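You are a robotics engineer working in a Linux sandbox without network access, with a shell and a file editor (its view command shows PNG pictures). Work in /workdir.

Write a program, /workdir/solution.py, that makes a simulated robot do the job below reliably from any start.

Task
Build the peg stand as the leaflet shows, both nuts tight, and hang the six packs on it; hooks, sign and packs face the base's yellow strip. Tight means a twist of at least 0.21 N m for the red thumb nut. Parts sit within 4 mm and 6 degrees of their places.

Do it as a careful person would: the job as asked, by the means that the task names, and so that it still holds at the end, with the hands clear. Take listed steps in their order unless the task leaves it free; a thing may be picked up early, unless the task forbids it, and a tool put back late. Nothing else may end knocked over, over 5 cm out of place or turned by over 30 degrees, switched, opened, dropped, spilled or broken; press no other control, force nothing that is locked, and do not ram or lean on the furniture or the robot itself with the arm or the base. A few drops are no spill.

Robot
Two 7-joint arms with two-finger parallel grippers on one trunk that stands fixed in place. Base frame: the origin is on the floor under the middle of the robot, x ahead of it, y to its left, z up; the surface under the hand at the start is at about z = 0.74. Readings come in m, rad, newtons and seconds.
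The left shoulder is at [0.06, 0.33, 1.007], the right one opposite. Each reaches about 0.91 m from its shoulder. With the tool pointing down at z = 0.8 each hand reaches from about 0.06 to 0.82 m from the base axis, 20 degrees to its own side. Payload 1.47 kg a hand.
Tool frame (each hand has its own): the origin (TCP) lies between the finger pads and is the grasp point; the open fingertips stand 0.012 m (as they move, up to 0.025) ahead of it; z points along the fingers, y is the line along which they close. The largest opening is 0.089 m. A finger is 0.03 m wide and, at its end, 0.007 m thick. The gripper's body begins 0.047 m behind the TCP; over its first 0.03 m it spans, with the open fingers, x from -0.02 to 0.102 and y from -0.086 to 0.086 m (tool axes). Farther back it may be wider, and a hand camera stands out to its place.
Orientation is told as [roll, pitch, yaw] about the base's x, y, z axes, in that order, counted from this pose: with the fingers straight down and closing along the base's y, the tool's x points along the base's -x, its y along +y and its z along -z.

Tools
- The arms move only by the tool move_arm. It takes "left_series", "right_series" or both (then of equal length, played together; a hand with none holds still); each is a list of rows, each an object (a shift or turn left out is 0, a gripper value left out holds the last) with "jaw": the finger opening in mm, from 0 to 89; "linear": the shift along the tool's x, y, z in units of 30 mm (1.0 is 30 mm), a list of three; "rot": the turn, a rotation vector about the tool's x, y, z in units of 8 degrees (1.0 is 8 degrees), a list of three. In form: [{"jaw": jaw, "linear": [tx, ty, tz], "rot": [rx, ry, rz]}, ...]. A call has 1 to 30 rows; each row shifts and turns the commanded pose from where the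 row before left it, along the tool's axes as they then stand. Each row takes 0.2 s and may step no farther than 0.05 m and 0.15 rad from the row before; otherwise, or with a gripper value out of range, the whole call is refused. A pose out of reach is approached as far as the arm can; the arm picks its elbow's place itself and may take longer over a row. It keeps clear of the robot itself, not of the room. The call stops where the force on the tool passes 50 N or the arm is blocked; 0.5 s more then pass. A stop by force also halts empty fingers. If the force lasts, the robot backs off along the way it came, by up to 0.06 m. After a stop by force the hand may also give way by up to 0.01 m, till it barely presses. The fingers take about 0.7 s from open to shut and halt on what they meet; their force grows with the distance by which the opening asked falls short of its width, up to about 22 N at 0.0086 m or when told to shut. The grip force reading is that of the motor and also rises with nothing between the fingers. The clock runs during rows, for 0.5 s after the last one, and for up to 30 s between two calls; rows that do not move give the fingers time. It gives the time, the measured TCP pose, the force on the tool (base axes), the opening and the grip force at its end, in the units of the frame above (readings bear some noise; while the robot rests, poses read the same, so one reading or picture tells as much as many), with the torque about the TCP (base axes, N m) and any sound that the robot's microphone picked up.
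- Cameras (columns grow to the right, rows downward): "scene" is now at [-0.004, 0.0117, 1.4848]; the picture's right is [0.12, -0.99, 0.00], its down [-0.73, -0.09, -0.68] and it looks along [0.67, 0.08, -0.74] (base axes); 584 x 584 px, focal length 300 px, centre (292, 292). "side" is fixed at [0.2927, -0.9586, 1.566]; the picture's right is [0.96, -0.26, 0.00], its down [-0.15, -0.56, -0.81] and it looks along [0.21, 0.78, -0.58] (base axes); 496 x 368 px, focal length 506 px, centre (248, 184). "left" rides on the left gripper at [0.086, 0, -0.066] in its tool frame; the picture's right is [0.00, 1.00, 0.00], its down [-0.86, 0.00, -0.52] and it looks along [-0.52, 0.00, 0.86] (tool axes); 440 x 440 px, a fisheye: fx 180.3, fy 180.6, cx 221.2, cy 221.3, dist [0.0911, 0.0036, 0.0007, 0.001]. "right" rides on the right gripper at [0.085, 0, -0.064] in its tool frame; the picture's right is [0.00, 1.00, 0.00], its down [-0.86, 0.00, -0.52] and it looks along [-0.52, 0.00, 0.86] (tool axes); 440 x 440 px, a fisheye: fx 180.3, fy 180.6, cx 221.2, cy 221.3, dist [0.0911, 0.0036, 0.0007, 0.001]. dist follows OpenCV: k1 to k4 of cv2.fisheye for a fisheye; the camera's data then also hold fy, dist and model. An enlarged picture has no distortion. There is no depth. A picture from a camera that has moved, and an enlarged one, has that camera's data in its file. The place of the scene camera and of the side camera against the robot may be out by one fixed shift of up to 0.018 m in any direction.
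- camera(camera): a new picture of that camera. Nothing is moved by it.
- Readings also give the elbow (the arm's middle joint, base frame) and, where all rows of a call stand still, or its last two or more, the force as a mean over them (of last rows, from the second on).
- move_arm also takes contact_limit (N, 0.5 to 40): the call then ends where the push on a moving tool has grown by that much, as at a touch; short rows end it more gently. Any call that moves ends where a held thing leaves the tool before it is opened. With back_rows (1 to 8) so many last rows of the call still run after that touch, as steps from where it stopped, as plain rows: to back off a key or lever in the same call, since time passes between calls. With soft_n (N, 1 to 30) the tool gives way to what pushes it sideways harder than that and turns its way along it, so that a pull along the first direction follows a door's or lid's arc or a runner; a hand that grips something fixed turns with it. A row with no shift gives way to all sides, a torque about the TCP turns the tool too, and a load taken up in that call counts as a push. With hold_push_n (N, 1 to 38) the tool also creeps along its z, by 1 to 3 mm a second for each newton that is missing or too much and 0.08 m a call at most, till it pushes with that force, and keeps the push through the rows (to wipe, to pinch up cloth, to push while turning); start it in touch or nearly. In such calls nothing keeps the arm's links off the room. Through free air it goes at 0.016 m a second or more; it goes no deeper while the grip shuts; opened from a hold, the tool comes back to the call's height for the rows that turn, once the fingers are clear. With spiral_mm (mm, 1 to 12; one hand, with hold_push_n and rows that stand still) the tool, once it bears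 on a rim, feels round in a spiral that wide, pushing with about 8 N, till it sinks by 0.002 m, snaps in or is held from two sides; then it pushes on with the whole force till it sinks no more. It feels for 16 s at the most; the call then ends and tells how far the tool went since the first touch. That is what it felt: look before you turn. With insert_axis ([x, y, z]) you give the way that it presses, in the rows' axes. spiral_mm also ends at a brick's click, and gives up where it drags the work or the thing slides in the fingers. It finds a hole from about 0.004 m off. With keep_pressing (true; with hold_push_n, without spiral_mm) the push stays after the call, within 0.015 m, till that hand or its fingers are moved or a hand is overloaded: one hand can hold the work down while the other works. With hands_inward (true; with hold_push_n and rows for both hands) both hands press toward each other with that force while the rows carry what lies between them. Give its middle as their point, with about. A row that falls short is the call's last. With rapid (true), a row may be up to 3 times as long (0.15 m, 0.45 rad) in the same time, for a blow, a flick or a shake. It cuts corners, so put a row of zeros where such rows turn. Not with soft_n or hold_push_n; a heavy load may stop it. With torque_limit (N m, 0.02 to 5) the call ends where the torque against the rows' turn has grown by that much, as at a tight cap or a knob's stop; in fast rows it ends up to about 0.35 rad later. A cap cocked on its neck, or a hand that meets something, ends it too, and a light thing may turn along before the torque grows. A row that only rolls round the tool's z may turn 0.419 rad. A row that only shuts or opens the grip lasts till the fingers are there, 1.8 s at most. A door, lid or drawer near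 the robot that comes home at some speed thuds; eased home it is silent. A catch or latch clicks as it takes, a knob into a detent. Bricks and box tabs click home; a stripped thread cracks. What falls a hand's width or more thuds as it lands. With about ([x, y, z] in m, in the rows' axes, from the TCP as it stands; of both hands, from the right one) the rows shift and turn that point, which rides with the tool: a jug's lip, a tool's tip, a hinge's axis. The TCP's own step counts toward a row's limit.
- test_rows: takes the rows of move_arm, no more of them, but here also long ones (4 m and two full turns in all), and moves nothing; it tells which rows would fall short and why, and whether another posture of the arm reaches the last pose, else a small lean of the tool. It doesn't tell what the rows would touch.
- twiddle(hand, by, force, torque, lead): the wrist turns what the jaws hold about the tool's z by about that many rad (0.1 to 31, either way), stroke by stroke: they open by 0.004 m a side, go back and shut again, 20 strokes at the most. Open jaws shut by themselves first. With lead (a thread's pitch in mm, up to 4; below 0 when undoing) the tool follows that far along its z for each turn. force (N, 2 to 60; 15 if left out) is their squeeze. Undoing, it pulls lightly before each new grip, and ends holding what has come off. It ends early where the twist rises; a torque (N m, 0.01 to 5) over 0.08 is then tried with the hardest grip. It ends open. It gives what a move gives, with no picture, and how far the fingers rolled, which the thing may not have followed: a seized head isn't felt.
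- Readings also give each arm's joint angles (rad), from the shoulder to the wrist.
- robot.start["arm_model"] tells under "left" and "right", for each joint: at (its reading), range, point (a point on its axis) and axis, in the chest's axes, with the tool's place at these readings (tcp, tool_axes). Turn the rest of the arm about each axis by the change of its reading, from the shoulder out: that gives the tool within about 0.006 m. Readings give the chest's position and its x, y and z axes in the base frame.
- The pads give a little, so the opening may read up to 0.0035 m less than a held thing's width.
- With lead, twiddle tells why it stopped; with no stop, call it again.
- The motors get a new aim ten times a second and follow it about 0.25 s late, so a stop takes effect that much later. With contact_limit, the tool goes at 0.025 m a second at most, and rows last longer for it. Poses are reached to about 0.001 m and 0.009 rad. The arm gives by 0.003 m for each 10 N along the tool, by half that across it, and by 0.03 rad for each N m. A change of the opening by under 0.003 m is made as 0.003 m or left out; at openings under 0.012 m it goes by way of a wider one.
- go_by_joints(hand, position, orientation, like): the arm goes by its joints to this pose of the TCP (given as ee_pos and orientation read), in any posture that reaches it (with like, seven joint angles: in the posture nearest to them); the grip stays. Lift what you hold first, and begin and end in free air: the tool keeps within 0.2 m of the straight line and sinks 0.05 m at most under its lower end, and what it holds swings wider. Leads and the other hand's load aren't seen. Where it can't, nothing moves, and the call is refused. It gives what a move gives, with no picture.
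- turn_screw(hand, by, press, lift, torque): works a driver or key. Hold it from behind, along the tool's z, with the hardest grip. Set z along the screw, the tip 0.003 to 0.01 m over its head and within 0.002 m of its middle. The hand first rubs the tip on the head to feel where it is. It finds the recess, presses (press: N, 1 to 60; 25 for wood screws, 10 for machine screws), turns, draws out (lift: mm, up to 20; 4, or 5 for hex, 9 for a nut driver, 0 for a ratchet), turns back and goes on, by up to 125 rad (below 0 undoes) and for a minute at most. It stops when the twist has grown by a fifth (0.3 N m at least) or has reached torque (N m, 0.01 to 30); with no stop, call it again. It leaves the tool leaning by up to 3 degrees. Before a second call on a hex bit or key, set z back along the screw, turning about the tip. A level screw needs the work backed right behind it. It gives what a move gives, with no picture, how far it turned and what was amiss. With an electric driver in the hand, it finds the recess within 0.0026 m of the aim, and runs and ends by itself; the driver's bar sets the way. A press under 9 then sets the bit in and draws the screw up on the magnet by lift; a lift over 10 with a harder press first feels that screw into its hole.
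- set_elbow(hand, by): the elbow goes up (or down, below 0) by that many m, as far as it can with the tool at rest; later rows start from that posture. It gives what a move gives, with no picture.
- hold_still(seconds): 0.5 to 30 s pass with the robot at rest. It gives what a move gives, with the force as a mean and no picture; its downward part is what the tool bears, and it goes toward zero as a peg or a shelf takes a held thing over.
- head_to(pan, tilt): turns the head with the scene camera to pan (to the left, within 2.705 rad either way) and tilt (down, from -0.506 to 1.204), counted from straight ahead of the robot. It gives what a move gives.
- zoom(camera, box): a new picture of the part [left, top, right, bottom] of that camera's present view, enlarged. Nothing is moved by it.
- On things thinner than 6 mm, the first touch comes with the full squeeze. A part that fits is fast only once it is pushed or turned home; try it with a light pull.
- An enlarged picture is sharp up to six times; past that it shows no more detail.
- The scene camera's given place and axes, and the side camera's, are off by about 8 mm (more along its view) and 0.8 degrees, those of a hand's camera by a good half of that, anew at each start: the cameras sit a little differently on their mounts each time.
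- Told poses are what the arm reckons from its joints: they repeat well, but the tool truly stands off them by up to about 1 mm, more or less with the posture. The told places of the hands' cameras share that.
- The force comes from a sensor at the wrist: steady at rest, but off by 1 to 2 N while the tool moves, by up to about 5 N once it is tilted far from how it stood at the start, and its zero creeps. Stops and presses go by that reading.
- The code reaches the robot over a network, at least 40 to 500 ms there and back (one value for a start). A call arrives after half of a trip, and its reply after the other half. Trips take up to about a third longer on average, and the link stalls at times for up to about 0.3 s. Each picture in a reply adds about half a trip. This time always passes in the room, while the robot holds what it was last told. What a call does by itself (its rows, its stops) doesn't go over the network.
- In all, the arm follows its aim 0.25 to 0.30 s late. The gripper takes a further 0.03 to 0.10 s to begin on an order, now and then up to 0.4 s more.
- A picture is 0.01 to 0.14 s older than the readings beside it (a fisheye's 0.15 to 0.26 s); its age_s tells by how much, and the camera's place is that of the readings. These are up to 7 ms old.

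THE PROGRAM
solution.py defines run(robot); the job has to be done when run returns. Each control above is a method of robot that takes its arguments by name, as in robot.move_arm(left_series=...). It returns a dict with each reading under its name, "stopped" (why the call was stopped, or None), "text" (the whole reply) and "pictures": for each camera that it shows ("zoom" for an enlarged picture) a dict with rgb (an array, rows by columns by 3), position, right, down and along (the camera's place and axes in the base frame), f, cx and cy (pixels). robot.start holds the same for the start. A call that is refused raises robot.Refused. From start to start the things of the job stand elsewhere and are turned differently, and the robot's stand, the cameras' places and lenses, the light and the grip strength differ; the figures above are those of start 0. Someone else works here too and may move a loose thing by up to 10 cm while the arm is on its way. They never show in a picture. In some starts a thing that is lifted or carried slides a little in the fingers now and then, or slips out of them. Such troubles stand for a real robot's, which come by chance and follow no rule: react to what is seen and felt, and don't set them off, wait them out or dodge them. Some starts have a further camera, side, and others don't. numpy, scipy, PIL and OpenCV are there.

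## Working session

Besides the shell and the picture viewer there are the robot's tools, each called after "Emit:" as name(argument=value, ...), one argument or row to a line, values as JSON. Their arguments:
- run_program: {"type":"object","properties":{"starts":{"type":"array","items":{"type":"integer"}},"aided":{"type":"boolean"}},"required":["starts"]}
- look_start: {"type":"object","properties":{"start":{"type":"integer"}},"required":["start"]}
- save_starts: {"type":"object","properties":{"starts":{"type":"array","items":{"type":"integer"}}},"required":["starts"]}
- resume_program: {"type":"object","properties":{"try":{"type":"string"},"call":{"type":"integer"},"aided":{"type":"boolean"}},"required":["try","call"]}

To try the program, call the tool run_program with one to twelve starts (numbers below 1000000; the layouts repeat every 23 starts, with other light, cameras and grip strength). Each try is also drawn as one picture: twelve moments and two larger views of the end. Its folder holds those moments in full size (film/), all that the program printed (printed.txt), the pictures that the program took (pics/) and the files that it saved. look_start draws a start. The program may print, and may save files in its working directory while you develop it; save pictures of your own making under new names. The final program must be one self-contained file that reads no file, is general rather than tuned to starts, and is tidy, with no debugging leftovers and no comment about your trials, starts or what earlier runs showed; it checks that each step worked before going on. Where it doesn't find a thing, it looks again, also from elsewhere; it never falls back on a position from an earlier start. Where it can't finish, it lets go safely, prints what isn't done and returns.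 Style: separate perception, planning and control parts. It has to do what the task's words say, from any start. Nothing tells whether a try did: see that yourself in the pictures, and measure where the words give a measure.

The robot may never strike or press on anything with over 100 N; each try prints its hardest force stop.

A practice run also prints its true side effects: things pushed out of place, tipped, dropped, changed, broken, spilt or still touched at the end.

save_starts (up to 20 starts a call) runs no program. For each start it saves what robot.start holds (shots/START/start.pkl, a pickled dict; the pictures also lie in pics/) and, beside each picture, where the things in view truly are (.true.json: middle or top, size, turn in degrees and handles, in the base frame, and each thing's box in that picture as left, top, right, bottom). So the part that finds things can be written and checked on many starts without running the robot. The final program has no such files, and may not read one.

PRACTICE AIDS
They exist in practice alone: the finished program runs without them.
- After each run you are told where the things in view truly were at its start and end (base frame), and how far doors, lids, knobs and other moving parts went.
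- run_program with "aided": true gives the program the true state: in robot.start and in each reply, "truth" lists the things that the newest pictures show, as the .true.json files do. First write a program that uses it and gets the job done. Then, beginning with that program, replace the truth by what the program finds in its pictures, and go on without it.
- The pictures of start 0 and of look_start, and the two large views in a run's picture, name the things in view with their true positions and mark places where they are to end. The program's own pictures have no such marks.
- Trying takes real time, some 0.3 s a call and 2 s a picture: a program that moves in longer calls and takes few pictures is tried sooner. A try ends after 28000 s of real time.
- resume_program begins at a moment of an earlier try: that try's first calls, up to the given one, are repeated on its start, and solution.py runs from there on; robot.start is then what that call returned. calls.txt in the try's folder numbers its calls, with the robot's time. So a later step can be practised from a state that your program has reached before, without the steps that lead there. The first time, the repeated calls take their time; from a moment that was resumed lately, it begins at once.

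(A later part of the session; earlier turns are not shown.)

```bash
cd /workdir && cat build.sh && wc -l src/*.py dev/*.py && cat dev/spy.py
```

```text
#!/bin/bash
# ./build.sh final | dev | <experiment file>
cd /workdir; cat src/*.py > solution.py
if [ "$1" != final ]; then cat dev/spy.py >> solution.py; [ "$1" != dev ] && cat "$1" >> solution.py; fi
python3 -m py_compile solution.py && rm -rf __pycache__; wc -l solution.py
   280 src/a_geometry.py
   282 src/b_parts.py
   459 src/c_vision.py
   233 src/d_world.py
   192 src/e_observer.py
   555 src/f_planning.py
   159 src/g_control.py
   414 src/h_job.py
    22 dev/col.py
    86 dev/dimfit.py
    12 dev/drops.py
    38 dev/e1.py
    54 dev/e10.py
    61 dev/e11.py
    42 dev/e2.py
    41 dev/e3.py
    36 dev/e4.py
    30 dev/e5.py
    23 dev/e6.py
    39 dev/e7.py
    26 dev/e8.py
    34 dev/e9.py
     8 dev/ed.py
    17 dev/env.py
    10 dev/errs.py
    19 dev/fake.py
    20 dev/m1.py
    33 dev/m2.py
    15 dev/m3.py
    40 dev/m4.py
    13 dev/m5.py
    12 dev/m6.py
    23 dev/maps.py
     9 dev/mv.py
    49 dev/p1.py
    43 dev/replay.py
    92 dev/spy.py
    18 dev/stats.py
    25 dev/t1.py
     7 dev/t2.py
    24 dev/t3.py
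    13 dev/t4.py
    22 dev/t5.py
    13 dev/t6.py
    16 dev/t7.py
    19 dev/viz.py
    39 dev/x_drop.py
    22 dev/x_post.py
     3 dev/x_prep.py
    90 dev/xlib.py
    68 dev/ylib.py
  3900 total


# ===== dev only =====
import sys, pickle, time, traceback
np.set_printoptions(precision=1, suppress=True, linewidth=200)
_NAME = {'peg stand base': 'base', 'cross bar': 'bar', 'header sign': 'sign', 'red thumb nut': 'nut', 'white post': 'post', 'peg hook': 'hook'}
def _key(shape): return shape.colour if shape.kind == 'pack' else shape.kind
def _show(p): return '%s y%.0f l%.0f' % ((p[:3, 3] * 1000).round(1), yaw_of(p) / DEG, lean_of(p) / DEG)
def _tool(p): s = stance_of(p); return '%s y%.0f t%.0f' % ((p[:3, 3] * 1000).round(1), s[5] / DEG, np.hypot(s[3], s[4]) / DEG)
def _pack(p): return {**p, 'rgb': (cv2.imencode('.png', p['rgb'])[1])}
def snapshot(job):
    w = job.world
    return dict(bodies=[(_key(b.shape), b.pose.copy(), STEPS.index(b.slot) if b.slot else None) for b in w.bodies], clutter=np.packbits(w.clutter),
                cams={n: (c.mount, c.grey) for n, c in job.observer.cameras.items()},
                readings={k: v for k, v in job.rig.readings.items() if k not in ('pictures', 'text', 'truth')},
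                held={a.name: (w.bodies.index(a.held), [g is a.grip for g in a.held.shape.grips].index(True), a.offset) for a in job.rig.arms if a.held in w.bodies})
def restore(job, s):
    w = job.world; w.bodies = []; w.clutter = np.unpackbits(s['clutter'])[:w.clutter.size].reshape(w.clutter.shape) if 'clutter' in s else w.clutter
    for k, p, i in s['bodies']:
        b = Body(SHAPES.get(k) or PACKS[k], p); b.slot = STEPS[i] if i else None; w.bodies.append(b)
    for n, (m, g) in s['cams'].items(): job.observer.cameras[n].mount, job.observer.cameras[n].grey = m, g
    for a in job.rig.arms:
        a.held = None
        if a.name in s['held']:
            i, g, o = s['held'][a.name]; a.held = w.bodies[i]; a.grip = a.held.shape.grips[g]; a.offset = o
class Spy:
    def __init__(s, robot):
        s.r, s.start, s.Refused, s.n, s.pics, s.truth, s.job, s.clock = robot, robot.start, robot.Refused, 0, [], [], None, 0
    def __getattr__(s, name):
        def call(**kw):
            s.n += 1; r = getattr(s.r, name)(**kw); s.clock = r.get('clock', s.clock)
            if name in ('zoom', 'camera'):
                s.pics.append(_pack(list(r['pictures'].values())[-1])); t = r.get('truth') or []
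                if isinstance(t, dict): t = t.get('things', [])
                s.truth = list(t) + [u for u in s.truth if all(u['name'] != v['name'] or np.linalg.norm(np.subtract(u['centre'], v['centre'])) > .01 for v in t)]
            elif name == 'test_rows':
                if any('fall short' in k for k in r): print('   #%d test_rows:' % s.n, r['text'][:230].replace('\n', ' '))
            else:
                for h in ('left', 'right'):
                    if h + '_series' in kw or kw.get('hand') == h:
                        P = frame(r[h + '_ee_pos'], Rotation.from_euler('xyz', r[h + '_orientation']).as_matrix() @ FINGERS_DOWN); rows = kw.get(h + '_series', [])
                        o = ' '.join('%s=%s' % (k[:5], v) for k, v in kw.items() if not k.endswith(('series', 'axis', 'hand')))
                        ex = ' '.join('%s=%s' % (k[-12:], v) for k, v in r.items() if 'rolled' in k or 'since' in k or 'sound' in k or 'hear' in k)
                        print('   #%d %.0fs %s %s%s %s %s F%s w%.1f J%s %s %s' % (s.n, s.clock, h[0].upper(), len(rows) or name, ' jaw%.0f' % rows[0]['jaw'] if rows and 'jaw' in rows[0] else '', o, _tool(P), np.array(r[h + '_wrist_force']), r[h + '_grip_width'] * 1000, np.array(r[h + '_joint angles']), (r['stopped'] or '').split(';')[0].replace('stopped in ', '').replace('the force on the tool changed by as much as was asked', 'TOUCH').replace(' (%s hand)' % h, '')[:90], ex))
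            return r
        return call
    def err(s, b):
        ts = [t for t in s.truth if _NAME.get(t['name'], t['name'].split()[0]) == _key(b.shape)]
        if not ts: return ''
        t = min(ts, key=lambda t: np.linalg.norm(b.middle - t['centre'])); f = b.shape.folds
        return '%s e%s a%.0f t%.0f/%s' % (_key(b.shape), (b.middle - t['centre']) * 1000, wrap((yaw_of(b.pose) - t['yaw'] * DEG) * f) / f / DEG, lean_of(b.pose) / DEG, t['tilt'])
def spied(robot):
    sys.stdout = open('log.txt', 'w', buffering=1); spy = Spy(robot); job = spy.job = Job(spy)
    pickle.dump({**{k: v for k, v in robot.start.items() if k != 'pictures'}, 'pictures': {k: _pack(p) for k, p in robot.start.get('pictures', {}).items()}}, open('start.pkl', 'wb'))
    def describe(a):
        if isinstance(a, Arm): return ('arm', a.name)
        if isinstance(a, Slot): return ('slot', STEPS.index(a))
        if isinstance(a, Body): return ('body', job.world.bodies.index(a)) if a in job.world.bodies else None
        if isinstance(a, View): return ('view', a.camera.name, _pack(a.picture), [(b.shape.solids, b.pose) for b in a.screens])
        if isinstance(a, list): return ('list', [describe(x) for x in a])
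        return ('raw', a)
    init = View.__init__
    def keep(v, c, p, sc=()): init(v, c, p, sc); v.picture = p
    View.__init__ = keep
    def watch(name):
        f = getattr(job.observer, name)
        def g(*args):
            rec = dict(method=name, args=[describe(a) for a in args], before=snapshot(job)); n = spy.n; spy.pics = []; spy.truth = spy.truth if name == 'calibrate' else []; t0 = time.process_time(); out = 'MISHAP'
            rec['overview'] = _pack(job.observer.overview.picture) if job.observer.overview else None
            try: out = f(*args); return out
            finally:
                rec.update(pics=spy.pics, truth=spy.truth, after=snapshot(job)); pickle.dump(rec, open('o%04d_%s.pkl' % (n, name), 'wb'))
                bs = [a for a in args if isinstance(a, Body)] + [a.held for a in args if isinstance(a, Arm) and a.held] + [job.world.mounted(a.host) for a in args if isinstance(a, Slot) and name == 'align']
                lack = [_key(sh) for sh in [*SHAPES.values(), *PACKS.values()] if job.world.lacks(sh) > 0]
                if name in ('survey', 'calibrate'): bs = [b for b in job.world.bodies if spy.err(b) and not b.slot and min(np.linalg.norm(b.middle - t['centre']) for t in spy.truth) > .005]
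                print(' o%04d %s %.1fs %s %s %s' % (n, name, time.process_time() - t0, ' '.join('slid%s/%.0f' % (1000 * twist_between(inverse(a.offset), a.grip.pose)[:3], gap(inverse(a.offset), a.grip.pose)[1] / DEG) for a in args if isinstance(a, Arm) and a.held) if isinstance(out, (np.ndarray, View)) or out is None else out, 'lack %s' % lack if lack else '', '; '.join(spy.err(b) or _key(b.shape) + _show(b.pose) for b in bs if b)))
        setattr(job.observer, name, g)
    for name in ('first_survey', 'calibrate', 'survey', 'search', 'inspect', 'align', 'confirm', 'recheck', 'verify'):
        if hasattr(job.observer, name): watch(name)
    pick, advance = job.handler.pick, job.advance
    def pick2(hop): print(' HOP', hop.arm.name, _key(hop.part.shape), _show(hop.source), '->', _show(hop.target), 'final' if hop.final else 'relay', 'grip', _tool(hop.grip.pose)); return pick(hop)
    def advance2(slot): print('== %s  #%d %.0fs cpu %.0fs' % (slot.name, spy.n, spy.clock, time.process_time())); pickle.dump(snapshot(job), open('s%04d.pkl' % spy.n, 'wb')); return advance(slot)
    job.handler.pick, job.advance = pick2, advance2
    return spy, job
_run, _Job = run, Job
def run(robot):
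    global Job
    t0 = time.time(); spy, job = spied(robot); Job = lambda robot: job
    try: experiment(spy, job) if 'experiment' in globals() else _run(spy)
    except Exception: print(traceback.format_exc()); print('CRASH', traceback.format_exc()[-300:], file=sys.__stdout__)
    finally: Job = _Job
    print('END #%d %.0fs cpu %.0fs real %.0fs' % (spy.n, spy.clock, time.process_time(), time.time() - t0))
```

```bash
cd /workdir && cat src/a_geometry.py src/b_parts.py
```

```text
"""Builds the peg stand from its leaflet and hangs the six packs on it.

Layout: geometry and part models, perception, planning, control, and the job itself.
Part frames: x to the right as seen from the front, y to the back, z up.
"""
import collections
import contextlib
import functools
import itertools
import math

import cv2
import numpy as np
from scipy.spatial.transform import Rotation

# ---------------------------------------------------------------------------
# Geometry
# ---------------------------------------------------------------------------

MM = 0.001
DEG = math.pi / 180
EX, EY, EZ = np.eye(3)
FINGERS_DOWN = np.diag([-1.0, 1.0, -1.0])


def unit(v):
    return np.asarray(v, float) / np.linalg.norm(v)


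def turn(rotvec):
    return Rotation.from_rotvec(rotvec).as_matrix()


def rotvec(matrix):
    return Rotation.from_matrix(matrix[:3, :3]).as_rotvec()


def frame(position=(0, 0, 0), axes=None):
    pose = np.eye(4)
    pose[:3, 3] = position
    if axes is not None:
        pose[:3, :3] = axes
    return pose


def flat(x, y, z, yaw=0.0):
    return frame((x, y, z), turn(yaw * EZ))


def mm(x=0.0, y=0.0, z=0.0):
    return frame((x * MM, y * MM, z * MM))


def spin(axis, angle):
    return frame(axes=turn(np.asarray(axis, float) * angle))


def inverse(pose):
    return frame(-pose[:3, :3].T @ pose[:3, 3], pose[:3, :3].T)


def apply(pose, points):
    return np.asarray(points, float) @ pose[:3, :3].T + pose[:3, 3]


def moved(poses, offset):
    """The poses shifted by an offset in base axes."""
    poses = np.array(poses)
    poses[..., :3, 3] += offset
    return poses


def raised(pose, height):
    return moved(pose, height * EZ)


def nudged(pose, twist):
    """The pose shifted and turned by a twist in its own axes; or many poses, by as many twists."""
    steps = np.zeros((*twist.shape[:-1], 4, 4))
    steps[..., :3, :3] = turn(twist[..., 3:].reshape(-1, 3)).reshape(steps[..., :3, :3].shape)
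    steps[..., :3, 3], steps[..., 3, 3] = twist[..., :3], 1
    return pose @ steps


def twist_between(a, b):
    step = inverse(a) @ b
    return np.r_[step[:3, 3], rotvec(step)]


def gap(a, b):
    """Distance and angle between two poses."""
    twist = twist_between(a, b)
    return np.linalg.norm(twist[:3]), np.linalg.norm(twist[3:])


def blend(a, b, share):
    return frame(a[:3, 3] + share * (b[:3, 3] - a[:3, 3]),
                 a[:3, :3] @ turn(share * twist_between(a, b)[3:]))


def yaw_of(pose):
    return math.atan2(pose[1, 0], pose[0, 0])


def lean_of(pose):
    return math.acos(np.clip(pose[2, 2], -1, 1))


def wrap(angle):
    return (angle + math.pi) % (2 * math.pi) - math.pi


def tool_axes(yaw=0.0, pitch=0.0, roll=0.0):
    """Fingers down at this yaw; a positive pitch points them away from the hand camera's side."""
    return turn(yaw * EZ) @ turn(-pitch * EY) @ turn(roll * EX) @ FINGERS_DOWN


def separation(poses, boxes, bodies, far=0.03):
    """For each pose, how far the boxes that it carries stay from the bodies (at most `far`)."""
    poses = np.reshape(poses, (-1, 4, 4))
    least = np.full(len(poses), far)
    if not bodies:
        return least
    axes_b = np.concatenate([np.broadcast_to(b.pose[:3, :3], (len(b.shape.solids), 3, 3)) for b in bodies])
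    centre_b = np.concatenate([apply(b.pose, b.shape.solids.mean(1)) for b in bodies])
    half_b = np.concatenate([np.ptp(b.shape.solids, axis=1) / 2 for b in bodies])
    extent_b = np.einsum('mij,mj->mi', np.abs(axes_b), half_b)
    half_a = np.ptp(boxes, axis=1) / 2
    for first in range(0, len(poses), 500):
        axes_a = poses[first:first + 500, :3, :3]
        centre_a = np.einsum('pij,kj->pki', axes_a, boxes.mean(1)) + poses[first:first + 500, None, :3, 3]
        extent_a = np.einsum('pij,kj->pki', np.abs(axes_a), half_a) + far
        near = np.flatnonzero(np.all((centre_b - extent_b < (centre_a + extent_a).max((0, 1)))
                                     & (centre_b + extent_b > (centre_a - extent_a).min((0, 1))), 1))
        p, k, m = np.nonzero(np.all(np.abs(centre_a[:, :, None] - centre_b[near])
                                    < extent_a[:, :, None] + extent_b[near], -1))
        m = near[m]
        between = np.einsum('nij,ni->nj', axes_a[p], centre_b[m] - centre_a[p, k])
        sides_b = np.einsum('nij,nik->nkj', axes_a[p], axes_b[m])
        crossed = np.cross(np.eye(3)[:, None], sides_b[:, None]).reshape(-1, 9, 3)
        lines = np.concatenate([np.broadcast_to(np.eye(3), sides_b.shape), sides_b, crossed], 1)
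        length = np.linalg.norm(lines, axis=2)
        apart = (np.abs(lines @ between[..., None]) - np.abs(lines) @ half_a[k, :, None]
                 - np.abs(lines @ sides_b.swapaxes(1, 2)) @ half_b[m, :, None])[..., 0]
        np.minimum.at(least, first + p, np.where(length > 0.01, apart / (length + 1e-9), -1.0).max(1))
    return least


Mark = collections.namedtuple('Mark', 'colour point weight face other_face')


class Shape:
    """A thing's solid boxes, points on its edges and coloured marks. Given in mm, kept in m."""

    def __init__(self, kind, colour=None, folds=1, pitch=2.0):
        self.kind, self.colour, self.folds, self.pitch = kind, colour, folds, pitch
        self.points = np.zeros((0, 3))
        self.tangents = np.zeros((0, 3))
        self.radii = np.zeros(0)
        self.solids = np.zeros((0, 2, 3))
        self.marks = []
        self.rests, self.rockings, self.grips = [np.eye(4)], [], []

    def middle(self):
        return (self.solids[:, 0].min(0) + self.solids[:, 1].max(0)) / 2

    def radius(self):
        return np.linalg.norm(self.solids[:, 1].max(0) - self.middle)

    def corners(self):
        picks = np.array(list(itertools.product((0, 1), repeat=3)))
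        return self.solids[:, picks, range(3)].reshape(-1, 3)

    def _add(self, points, tangents, radii=0.0):
        self.points = np.vstack([self.points, points * MM])
        self.tangents = np.vstack([self.tangents, np.broadcast_to(tangents, points.shape)])
        self.radii = np.r_[self.radii, np.broadcast_to(radii, len(points)) * MM]

    def line(self, a, b, radius=0.0):
        a, b = np.array(a, float), np.array(b, float)
        length = np.linalg.norm(b - a)
        if length > 4.3:
            count = int(np.clip(length / self.pitch + 0.3, 2, 40))
            along = np.linspace(1.2 / length, 1 - 1.2 / length, count)
            self._add(a + along[:, None] * (b - a), unit(b - a), radius)

    def rectangle(self, xs, ys, z):
        corners = [(xs[i], ys[j], z) for i, j in ((0, 0), (1, 0), (1, 1), (0, 1), (0, 0))]
        for a, b in zip(corners, corners[1:]):
            self.line(a, b)

    def rod(self, a, b, radius):
        for side in (-radius, radius):
            self.line(a, b, side)

    def circle(self, centre, axis, radius, count=24):
        u = unit(np.cross(axis, EX if abs(axis[0]) < 0.9 else EY))
        v = np.cross(unit(axis), u)
        angle = np.arange(count)[:, None] * 2 * math.pi / count
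        self._add(centre + radius * (np.cos(angle) * u + np.sin(angle) * v),
                  np.cos(angle) * v - np.sin(angle) * u)

    def solid(self, xs, ys, zs):
        self.solids = np.vstack([self.solids, [np.sort([xs, ys, zs]).T * MM]])

    def box(self, xs, ys, zs, foot=True):
        self.solid(xs, ys, zs)
        for z in zs if foot else zs[1:]:
            self.rectangle(xs, ys, z)
        for x, y in itertools.product(xs, ys):
            self.line((x, y, zs[0]), (x, y, zs[1]))

    def mark(self, colour, points, weight=1.0, face=(0, 0, 0), other_face=(0, 0, 0)):
        """Points that show a colour (or, with a negative weight, do not).

        With faces given they count only where just one of the two is turned to the camera.
        """
        points = np.reshape(list(points), (-1, 3))
        self.marks += [Mark(colour, p * MM, weight / len(points), face, other_face) for p in points]

    def paint(self, colour, xs, ys, zs, weight=1.0, halo=4.0):
        """Marks a box as coloured, and the space just beyond its silhouette as not."""
        spans = np.array([xs, ys, zs], float)
        inner = [np.linspace(a + 2, b - 2, int(np.clip((b - a) / 20 + 1.5, 2, 6))) if b - a > 6
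                 else [(a + b) / 2] for a, b in spans]
        self.mark(colour, itertools.product(*inner), weight)
        for i, j in itertools.combinations(range(3), 2) if halo else ():
            for a, b in itertools.product((-1, 1), repeat=2):
                places = list(inner)
                places[i], places[j] = [spans[i, max(a, 0)] + a * halo], [spans[j, max(b, 0)] + b * halo]
                self.mark(colour, itertools.product(*places), -weight * len(inner[3 - i - j]) / 20,
                          a * np.eye(3)[i], b * np.eye(3)[j])

    def lying(self, *turns):
        """Its poses when it lies turned like this on a level surface, over the origin."""
        return [moved(pose, -np.r_[apply(pose, self.middle)[:2], apply(pose, self.corners())[:, 2].min()])
                for pose in turns]

    def include(self, other, offset):
        """Adds another shape at an offset (m)."""
        self.points = np.vstack([self.points, other.points + offset])
        self.tangents = np.vstack([self.tangents, other.tangents])
        self.radii = np.r_[self.radii, other.radii]
        self.solids = np.vstack([self.solids, other.solids + offset])
        self.marks += [mark._replace(point=mark.point + offset) for mark in other.marks]

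    def twins(self, pose):
        """The poses in which it looks the same as in this one."""
        if self.kind == 'bar' and pose[2, 2] < 0:
            pose = pose @ frame(self.middle) @ spin(EX, math.pi) @ frame(-self.middle)
        if self.folds > 4 and lean_of(pose) > 8 * DEG:
            pose = pose @ spin(EZ, math.atan2(pose[2, 1], pose[2, 0]))
        return np.array([pose @ spin(EZ, 2 * math.pi * k / self.folds) for k in range(self.folds)])


class Body:
    """A shape at a pose in the base frame; `slot` is its place in the stand once it is mounted."""

    def __init__(self, shape, pose=None):
        self.shape, self.kind, self.pose, self.slot, self.airborne = shape, shape.kind, pose, None, False

    def at(self, pose):
        return Body(self.shape, pose)

    @property
    def position(self):
        return self.pose[:3, 3]

    @property
    def middle(self):
        return apply(self.pose, self.shape.middle)

    @property
    def corners(self):
        return apply(self.pose, self.shape.corners())

    def clearance(self, bodies, far=0.03):
        return separation(self.pose, self.shape.solids, bodies, far)[0]


# ---------------------------------------------------------------------------
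# Models of the parts, the fixtures and the hand (mm)
# ---------------------------------------------------------------------------

TABLE_Z = 0.74
UP = np.eye(4)
COLOURS = ('green', 'pink', 'blue')
STUD_X, HOOK_X, PACK_Y = (-130, 130), (-80, 0, 80), (-27, -51.7)
FRAME_Y, SOCKET_FLOOR, POST_TOP, BAR_TOP, RAIL_TOP, STUD_TIP = 40, 10, 155, 171, 179, 191
PACK_HOLE, ROD_Z = 94, -14
TRAY_PLACES = list(itertools.product((-45, 45), (-65, 0, 65)))


def fingertip(opening):
    """How far the fingertips stand ahead of the TCP (mm) at an opening (mm)."""
    return math.sqrt(52 ** 2 - (opening / 2 - 10) ** 2) - 26.8


@functools.lru_cache(None)
def hand_shape(opening, pad=0.0, whole=True):
    """The gripper in its tool frame, grown by `pad` except round the fingers; fingers alone unless `whole`."""
    shape, inner, tip = Shape('hand'), opening / 2, fingertip(opening)
    for side in (-1, 1):
        shape.solid((-15, 15), (side * inner, side * (inner + 7)), (tip - 10, tip))
        shape.solid((-15, 15), (side * inner, side * (inner + 14)), (tip - 40, tip - 10))
        shape.solid((-15, 15), (side * (inner + 3), side * (inner + 18)), (tip - 55, tip - 40))
        shape.solid((-8, 8), (side * (inner + 10), side * (inner + 32 + pad)), (-47, tip - 45))
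        shape.solid((-8, 8), (side * 20, side * (min(inner + 50, 88) + pad)), (-80, tip - 58))
    body = (((-24, 24), 52, (-80, -47)), ((-38, 38), 52, (-150, -80)), ((-58, -30), 20, (-140, -85)),
            ((-46, 46), 46, (-290, -150)), ((38, 80), 8, (-130, -85)), ((75, 110), 14, (-98, -62)))
    for xs, y, zs in body if whole else body[:1]:
        shape.solid((xs[0] - pad, xs[1] + pad), (-y - pad, y + pad), (zs[0] - pad, zs[1] + pad))
    return shape


def block(kind, xs, ys, zs):
    shape = Shape(kind)
    shape.solid(xs, ys, zs)
    return shape


Grip = collections.namedtuple('Grip', 'pose width opening squeeze cost firm')


def add_grips(shape, point, across, width, gap, pitches, overlaps, offsets=(0,), toward=-EZ, give=None, cost=0.0,
              firm=True):
    """Grips that close along `across` on a point, the fingers pitched about that line (mm, degrees).

    The fingertips pass the point by an overlap, and the pads' middles lie beside it by an offset. A soft
    thing is squeezed only by `give`. Only a firm grip is good enough to mount the part with.
    """
    for side, pitch, overlap, offset in itertools.product((1, -1), pitches, overlaps, offsets):
        z = turn(across * pitch * DEG) @ toward
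        x = np.cross(across, z)
        position = point - z * (fingertip(width) - overlap) + x * offset
        pose = frame(position * MM, np.column_stack([side * x, side * across, z]))
        if separation(pose, hand_shape(width + 1).solids, [Body(shape, UP)])[0] > -0.2 * MM:
            weakness = abs(offset) / 20 + (max(overlaps) - overlap) / 12
            shape.grips.append(Grip(pose, width, width + 2 * gap, width - give if give else 0.0, cost + weakness, firm))


def both_ways(*angles):
    return sorted({side * angle for angle in angles for side in (-1, 1)})


def base_shape():
    shape = Shape('base', 'black')
    shape.box((-150, 150), (-70, 70), (0, SOCKET_FLOOR), foot=False)
    shape.rectangle((-130, 130), (-64, -46), 10.5)
    for x in STUD_X:
        shape.box((x - 12.1, x + 12.1), (FRAME_Y - 12.1, FRAME_Y + 12.1), (SOCKET_FLOOR, 44), foot=False)
        shape.rectangle((x - 8.35, x + 8.35), (FRAME_Y - 8.35, FRAME_Y + 8.35), 44)
    shape.paint('black', (-150, 150), (-70, 70), (5, 10))
    shape.mark('yellow', itertools.product((-124, -105, -90, 90, 105, 124), (-55,), (10,)), 1.2)
    for x, across in itertools.product(STUD_X, (EX, EY)):
        add_grips(shape, (x, FRAME_Y, 32), across, 24.2, 9, range(-45, 46, 15), (12,))
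    return shape


def post_shape():
    shape = Shape('post', 'white', folds=4)
    shape.box((-8, 8), (-8, 8), (0, 145))
    shape.rod((0, 0, 145), (0, 0, 180), 2.9)
    shape.solid((-2.2, 2.2), (-2.2, 2.2), (145, 181))
    shape.paint('white', (-8, 8), (-8, 8), (0, 145))
    shape.rests = shape.lying(UP, spin(EY, 90 * DEG))
    add_grips(shape, (0, 0, 128), EY, 16.1, 11, range(0, 51, 10), (12,))
    for z in (128, 100, 70, 35):
        add_grips(shape, (0, 0, z), EY, 16.1, 4, (45, 58, 74, 90, 110), (5, 1, -2), cost=0.8 + abs(z - 100) / 100,
                  firm=z > 60)
    return shape


def bar_shape():
    shape = Shape('bar', 'white', folds=2)
    shape.box((-145, 145), (-10, 10), (0, 16))
    for x in STUD_X:
        shape.circle((x, 0, 16), EZ, 3.75)
    for x, side in itertools.product(HOOK_X, (-1, 1)):
        shape.box((x + side * 10.7, x + side * 14.3), (-12.4, 12.4), (0, 15.9))
    shape.paint('white', (-145, 145), (-10, 10), (0, 16), halo=5)
    shape.mark('white', [(x, 0, 16) for x in STUD_X], -0.3)
    shape.rests = shape.lying(UP, spin(EX, 90 * DEG))
    for pitch, overlap in ((0, 6.3), (10, 3.8), (20, 1.4)):
        add_grips(shape, (0, 0, 8), EY, 24.7, 8, both_ways(pitch), (overlap,), cost=pitch / 25)
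    for x, width in ((0, 24.7), (-40, 20.1), (40, 20.1), (-80, 24.7), (80, 24.7), (-112, 20.1), (112, 20.1)):
        add_grips(shape, (x, 0, 8), EY, width, 3.5, both_ways(0, 25), (6, 0), cost=1 + abs(x) / 80, firm=abs(x) < 50)
        add_grips(shape, (x, 0, 8), EZ, 16.1, 4, (0, 180), (6, 0), toward=EY, cost=1 + abs(x) / 80, firm=False)
    return shape


def sign_shape():
    shape = Shape('sign', 'yellow')
    shape.box((-145, 145), (-10, 10), (4, 8))
    shape.box((-85, 85), (-1.5, 1.5), (8, 53), foot=False)
    for side in (-1, 1):
        shape.circle((side * 130, 0, 8), EZ, 3.85)
        shape.box((side * 115, side * 145), (-10, 10), (0, 4))
    shape.paint('yellow', (-145, 145), (-10, 10), (3, 8))
    shape.paint('yellow', (-85, 85), (-1.5, 1.5), (44, 53), 0.6)
    tag = list(itertools.product((44, 58, 72), (0,), (20, 29, 38)))
    shape.mark('red', [(x, 0, 40) for x in (44, 58, 72)], 0.3, face=-EY)
    shape.mark('yellow', tag, -0.5, face=-EY)
    shape.mark('yellow', [(-x, y, z) for x, y, z in tag], 0.6, face=EY)
    shape.rests = shape.lying(UP, spin(EX, 100.7 * DEG), spin(EX, -100.7 * DEG))
    shape.rockings = [mm(z=36.5) @ spin(EX, angle * DEG) @ mm(z=-34) for angle in (-18, -10, 10, 18)]
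    add_grips(shape, (0, 0, 28), EY, 2.9, 14, range(-30, 31, 10), (12,))
    for x in (-55, 0, 55):
        add_grips(shape, (x, 0, 36), EY, 2.9, 6, both_ways(0, 35), (8,), cost=1 + abs(x) / 80)
        add_grips(shape, (x, 0, 28.5), EZ, 49.1, 4, (0, 180), (1, -2), toward=EY, cost=2, firm=False)
    for side in (-1, 1):
        add_grips(shape, (side * 92, 0, 6), EZ, 3.9, 6, (0, 180), (-3.5,), toward=EY, cost=1.3, firm=False)
        add_grips(shape, (side * 130, 0, 4), EZ, 8.1, 5, both_ways(0, 30, 150) + [180], (6, 0), toward=EY, cost=1, firm=False)
    return shape


def hook_shape():
    shape = Shape('hook', 'steel', pitch=1.5)
    shape.box((-10, 10), (-13, 13), (0, 2), foot=False)
    for side in (-1, 1):
        shape.box((-10, 10), (side * 10.8, side * 13), (-17, 0))
    shape.rod((0, -13, ROD_Z), (0, -63, ROD_Z), 2)
    shape.rod((0, -63, ROD_Z), (0, -73, -9), 2)
    shape.solid((-1.6, 1.6), (-65, -13), (ROD_Z - 1.6, ROD_Z + 1.6))
    shape.solid((-1.6, 1.6), (-74.5, -68), (-12, -8))
    shape.mark('steel', itertools.product((-6, 6), (-12, 12), (-9, 0)))
    shape.mark('steel', [(0, y, ROD_Z) for y in range(-60, -15, 6)])
    shape.rests = shape.lying(*(spin(EY, k * 90 * DEG) for k in range(4)))
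    add_grips(shape, (0, 0, -3), EY, 26.4, 8, range(-40, 41, 10), (5,))
    add_grips(shape, (0, 0, -4), EY, 26.4, 3.5, both_ways(0, 30, 55, 72, 90, 115, 140), (6, 1, -3), (0, -9, 9), cost=0.8)
    add_grips(shape, (0, 0, -7), EX, 20.1, 3.5, range(-135, 181, 45), (5, -1), cost=1.2, firm=False)
    for y, roll in itertools.product((-33, -55), range(0, 360, 30)):
        across, _, toward = turn(roll * DEG * EY).T
        add_grips(shape, (0, y, ROD_Z), across, 3.9, 4, both_ways(0, 25), (3,), toward=toward, cost=2.5, firm=False)
    return shape


def nut_shape():
    shape = Shape('nut', 'red', folds=16)
    for z, radius in ((5, 13.85), (16, 13.85), (0, 7), (16, 3.2), (0, 3.2)):
        shape.circle((0, 0, z), EZ, radius, int(10 + 2.2 * radius))
    for a, b in ((9.5, 9.5), (13, 3), (3, 13)):
        shape.solid((-a, a), (-b, b), (5, 16))
    shape.solid((-4.8, 4.8), (-4.8, 4.8), (0, 5))
    for way in (turn(k * 45 * DEG * EZ) @ EX for k in range(8)):
        shape.mark('red', [11 * way + 7 * EZ, 11 * way + 14 * EZ])
        shape.mark('red', [6 * way + 16 * EZ], face=EZ)
        shape.mark('red', [5 * way], -1, face=-EZ)
        shape.mark('red', [16.5 * way + 18 * EZ], -1, way, EZ)
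        shape.mark('red', [16.5 * way + 3 * EZ], -1, way, -EZ)
    shape.rests = shape.lying(UP, spin(EY, 90 * DEG), spin(EY, 180 * DEG))
    add_grips(shape, (0, 0, 10.5), EY, 28.1, 7, (0,), (7.5,))
    add_grips(shape, (0, 0, 10.5), EY, 28.1, 6, range(0, 106, 15), (7, 4), (0, -5, 5, -10, 10), cost=0.2, firm=False)
    add_grips(shape, (0, 0, 7.5), EY, 28.1, 6, (120, 135, 150, 180), (4,), (0, -5, 5, -10, 10), cost=0.5, firm=False)
    return shape


def pack_shape(colour):
    shape = Shape('pack', colour, pitch=3)
    shape.box((-28, 28), (-11, 11), (0, 77))
    shape.box((-28, 28), (-1.5, 1.5), (77, 108), foot=False)
    shape.paint(colour, (-28, 28), (-1.5, 1.5), (72, 108))
    shape.mark(colour, itertools.product((-20, 0, 20), (-7, 7), (77,)), 0.4)
    for side in (-1, 1):
        shape.mark(colour, itertools.product((side * 28,), (-5, 5), (35, 50, 68)), 0.4, face=side * EX)
    shape.mark('tinted', itertools.product((-23, -15, 15, 23), (-11,), (42, 54, 71)), 0.5, face=-EY)
    shape.mark('tinted', itertools.product((-23, -15, 15, 23), (11,), (42, 54, 71)), -1.2, face=EY)
    shape.rests = shape.lying(UP, *(spin(axis, side * 90 * DEG) for axis in (EX, EY) for side in (-1, 1)))
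    add_grips(shape, (0, 0.5, 75), EX, 55.1, 6, (-25, -15, 0, 8, 15, 25, 35), (9,), (0, -4, 4, -8, 8), give=2.5)
    for z in (60, 35):
        add_grips(shape, (0, 0, z), EX, 55.1, 4, both_ways(42, 56, 72, 90, 115), (5, 0, -4), give=2.5, cost=1, firm=False)
    for x, z in ((-16, 60), (16, 60), (-16, 30), (16, 30)):
        add_grips(shape, (x, 0, z), EY, 21.3, 5, [np.sign(x) * pitch for pitch in (15, 42, 56, 72, 90, 115)], (4,),
                  give=2.5, cost=1.2, firm=False)
    return shape


def board_shape():
    shape = Shape('board', 'wood', pitch=4)
    shape.box((-95, 95), (-150, 110), (0, 12), foot=False)
    shape.box((-90, 90), (-10, 10), (12, 43), foot=False)
    for x in (-45, 45):
        shape.box((x - 14.5, x + 14.5), (65.5, 94.5), (12, 34), foot=False)
    shape.paint('wood', (-95, 95), (-150, 110), (0, 12))
    return shape


def tray_shape():
    shape = Shape('tray', 'wood', folds=2, pitch=4)
    shape.solid((-93, 93), (-98, 98), (0, 4))
    for side in (-1, 1):
        shape.box((side * 88, side * 93), (-98, 98), (0, 25), foot=False)
        shape.box((-93, 93), (side * 93, side * 98), (0, 25), foot=False)
        for along in np.linspace(-85, 85, 6):
            for x, y, face in ((side * 91, along, side * EX), (along, side * 96, side * EY)):
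                shape.mark('wood', [(x, y, 19)], 1 / 24)
                shape.mark('wood', [(x, y, 29) + 6 * face], -1 / 24, face, EZ)
                shape.mark('wood', [(x, y, -4) + 6 * face], -1 / 24, face, -EZ)
    shape.mark('goods', [(x + side * 16, y, 90) for x, y in TRAY_PLACES for side in (-1, 1)], 0.6)
    return shape


def leaflet_shape():
    shape = Shape('leaflet', 'white', pitch=8)
    shape.box((-211, 211), (0, 4), (0, 300))
    shape.mark('white', itertools.product((-200, -160, -35, 10, 195), (0,), (12, 45, 80)))
    shape.mark('white', itertools.product((-222, 222), (0,), (15, 45)), -0.5)
    shape.mark('white', itertools.product((-180, -60, 60, 180), (0,), (-12,)), -0.5)
    shape.mark('black', itertools.product((38, 165), (0,), (35, 50)), 0.6)
    shape.mark('yellow', itertools.product((60, 140), (0,), (19, 66)), 0.3)
    shape.rests = [spin(EX, -30 * DEG)]
    return shape


SHAPES = {shape.kind: shape for shape in (
    base_shape(), post_shape(), bar_shape(), sign_shape(), hook_shape(), nut_shape(),
    board_shape(), tray_shape(), leaflet_shape())}
PACKS = {colour: pack_shape(colour) for colour in COLOURS}
PARTS = [*PACKS.values(), *(SHAPES[kind] for kind in ('bar', 'sign', 'post', 'hook', 'nut'))]
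TABLE = Body(block('table', (-500, 2000), (-2000, 2000), (-200, 0)), flat(0, 0, TABLE_Z))


class Slot:
    """A part's place in the stand.

    `pose` is given in the base's frame, and `host` is the slot that it is measured from. `entry` is the
    way in, `mouth` the height (mm) at which the part could first touch, and `foci` are the points (mm)
    to look at, all in the slot's frame.
    """

    def __init__(self, name, shape, place, host=None, mouth=0.0, foci=((0, 0, 0),), entry=None):
        self.name, self.shape, self.pose, self.host = name, shape, mm(*place), host
        self.mouth, self.foci = mouth * MM, np.array(foci) * MM
        self.entry = [mm(z=mouth + 10)] if entry is None else entry


def leaflet_steps():
    """The slots in the leaflet's order."""
    sides = ('left', 'right')
    base = Slot('base', SHAPES['base'], (0, 0, 0))
    posts = [Slot(f'{side} post', SHAPES['post'], (x, FRAME_Y, SOCKET_FLOOR), base, 34, [(0, 0, 35)])
             for side, x in zip(sides, STUD_X)]
    bar = Slot('cross bar', SHAPES['bar'], (0, FRAME_Y, POST_TOP), base, STUD_TIP - POST_TOP,
               [(x, 0, 40) for x in STUD_X])
    hooks = [Slot(f'hook for the {colour} packs', SHAPES['hook'], (x, FRAME_Y, BAR_TOP), bar, 17, [(0, -10, 5)])
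             for colour, x in zip(COLOURS, HOOK_X)]
    sign = Slot('sign', SHAPES['sign'], (0, FRAME_Y, BAR_TOP), base, STUD_TIP - BAR_TOP,
                [(x, 0, 22) for x in STUD_X])
    nuts = [Slot(f'{side} nut', SHAPES['nut'], (x, FRAME_Y, RAIL_TOP), base, STUD_TIP - RAIL_TOP, [(0, 0, 15)])
            for side, x in zip(sides, STUD_X)]
    packs = []
    for (row, y), (colour, x, hook) in itertools.product(zip(('rear', 'front'), PACK_Y), zip(COLOURS, HOOK_X, hooks)):
        hole_z = ROD_Z - 3.5
        way = ((-95, -30), (-86, -9), (-73, -9), (-63, ROD_Z), (y, ROD_Z))
        packs.append(Slot(f'{row} {colour} pack', PACKS[colour], (x, FRAME_Y + y, BAR_TOP + hole_z - PACK_HOLE), hook,
                          foci=[(0, -55 - y, PACK_HOLE)], entry=[mm(0, a - y, b - hole_z) for a, b in way]))
    return [base, *posts, bar, *hooks, sign, *nuts, *packs]


STEPS = leaflet_steps()
```

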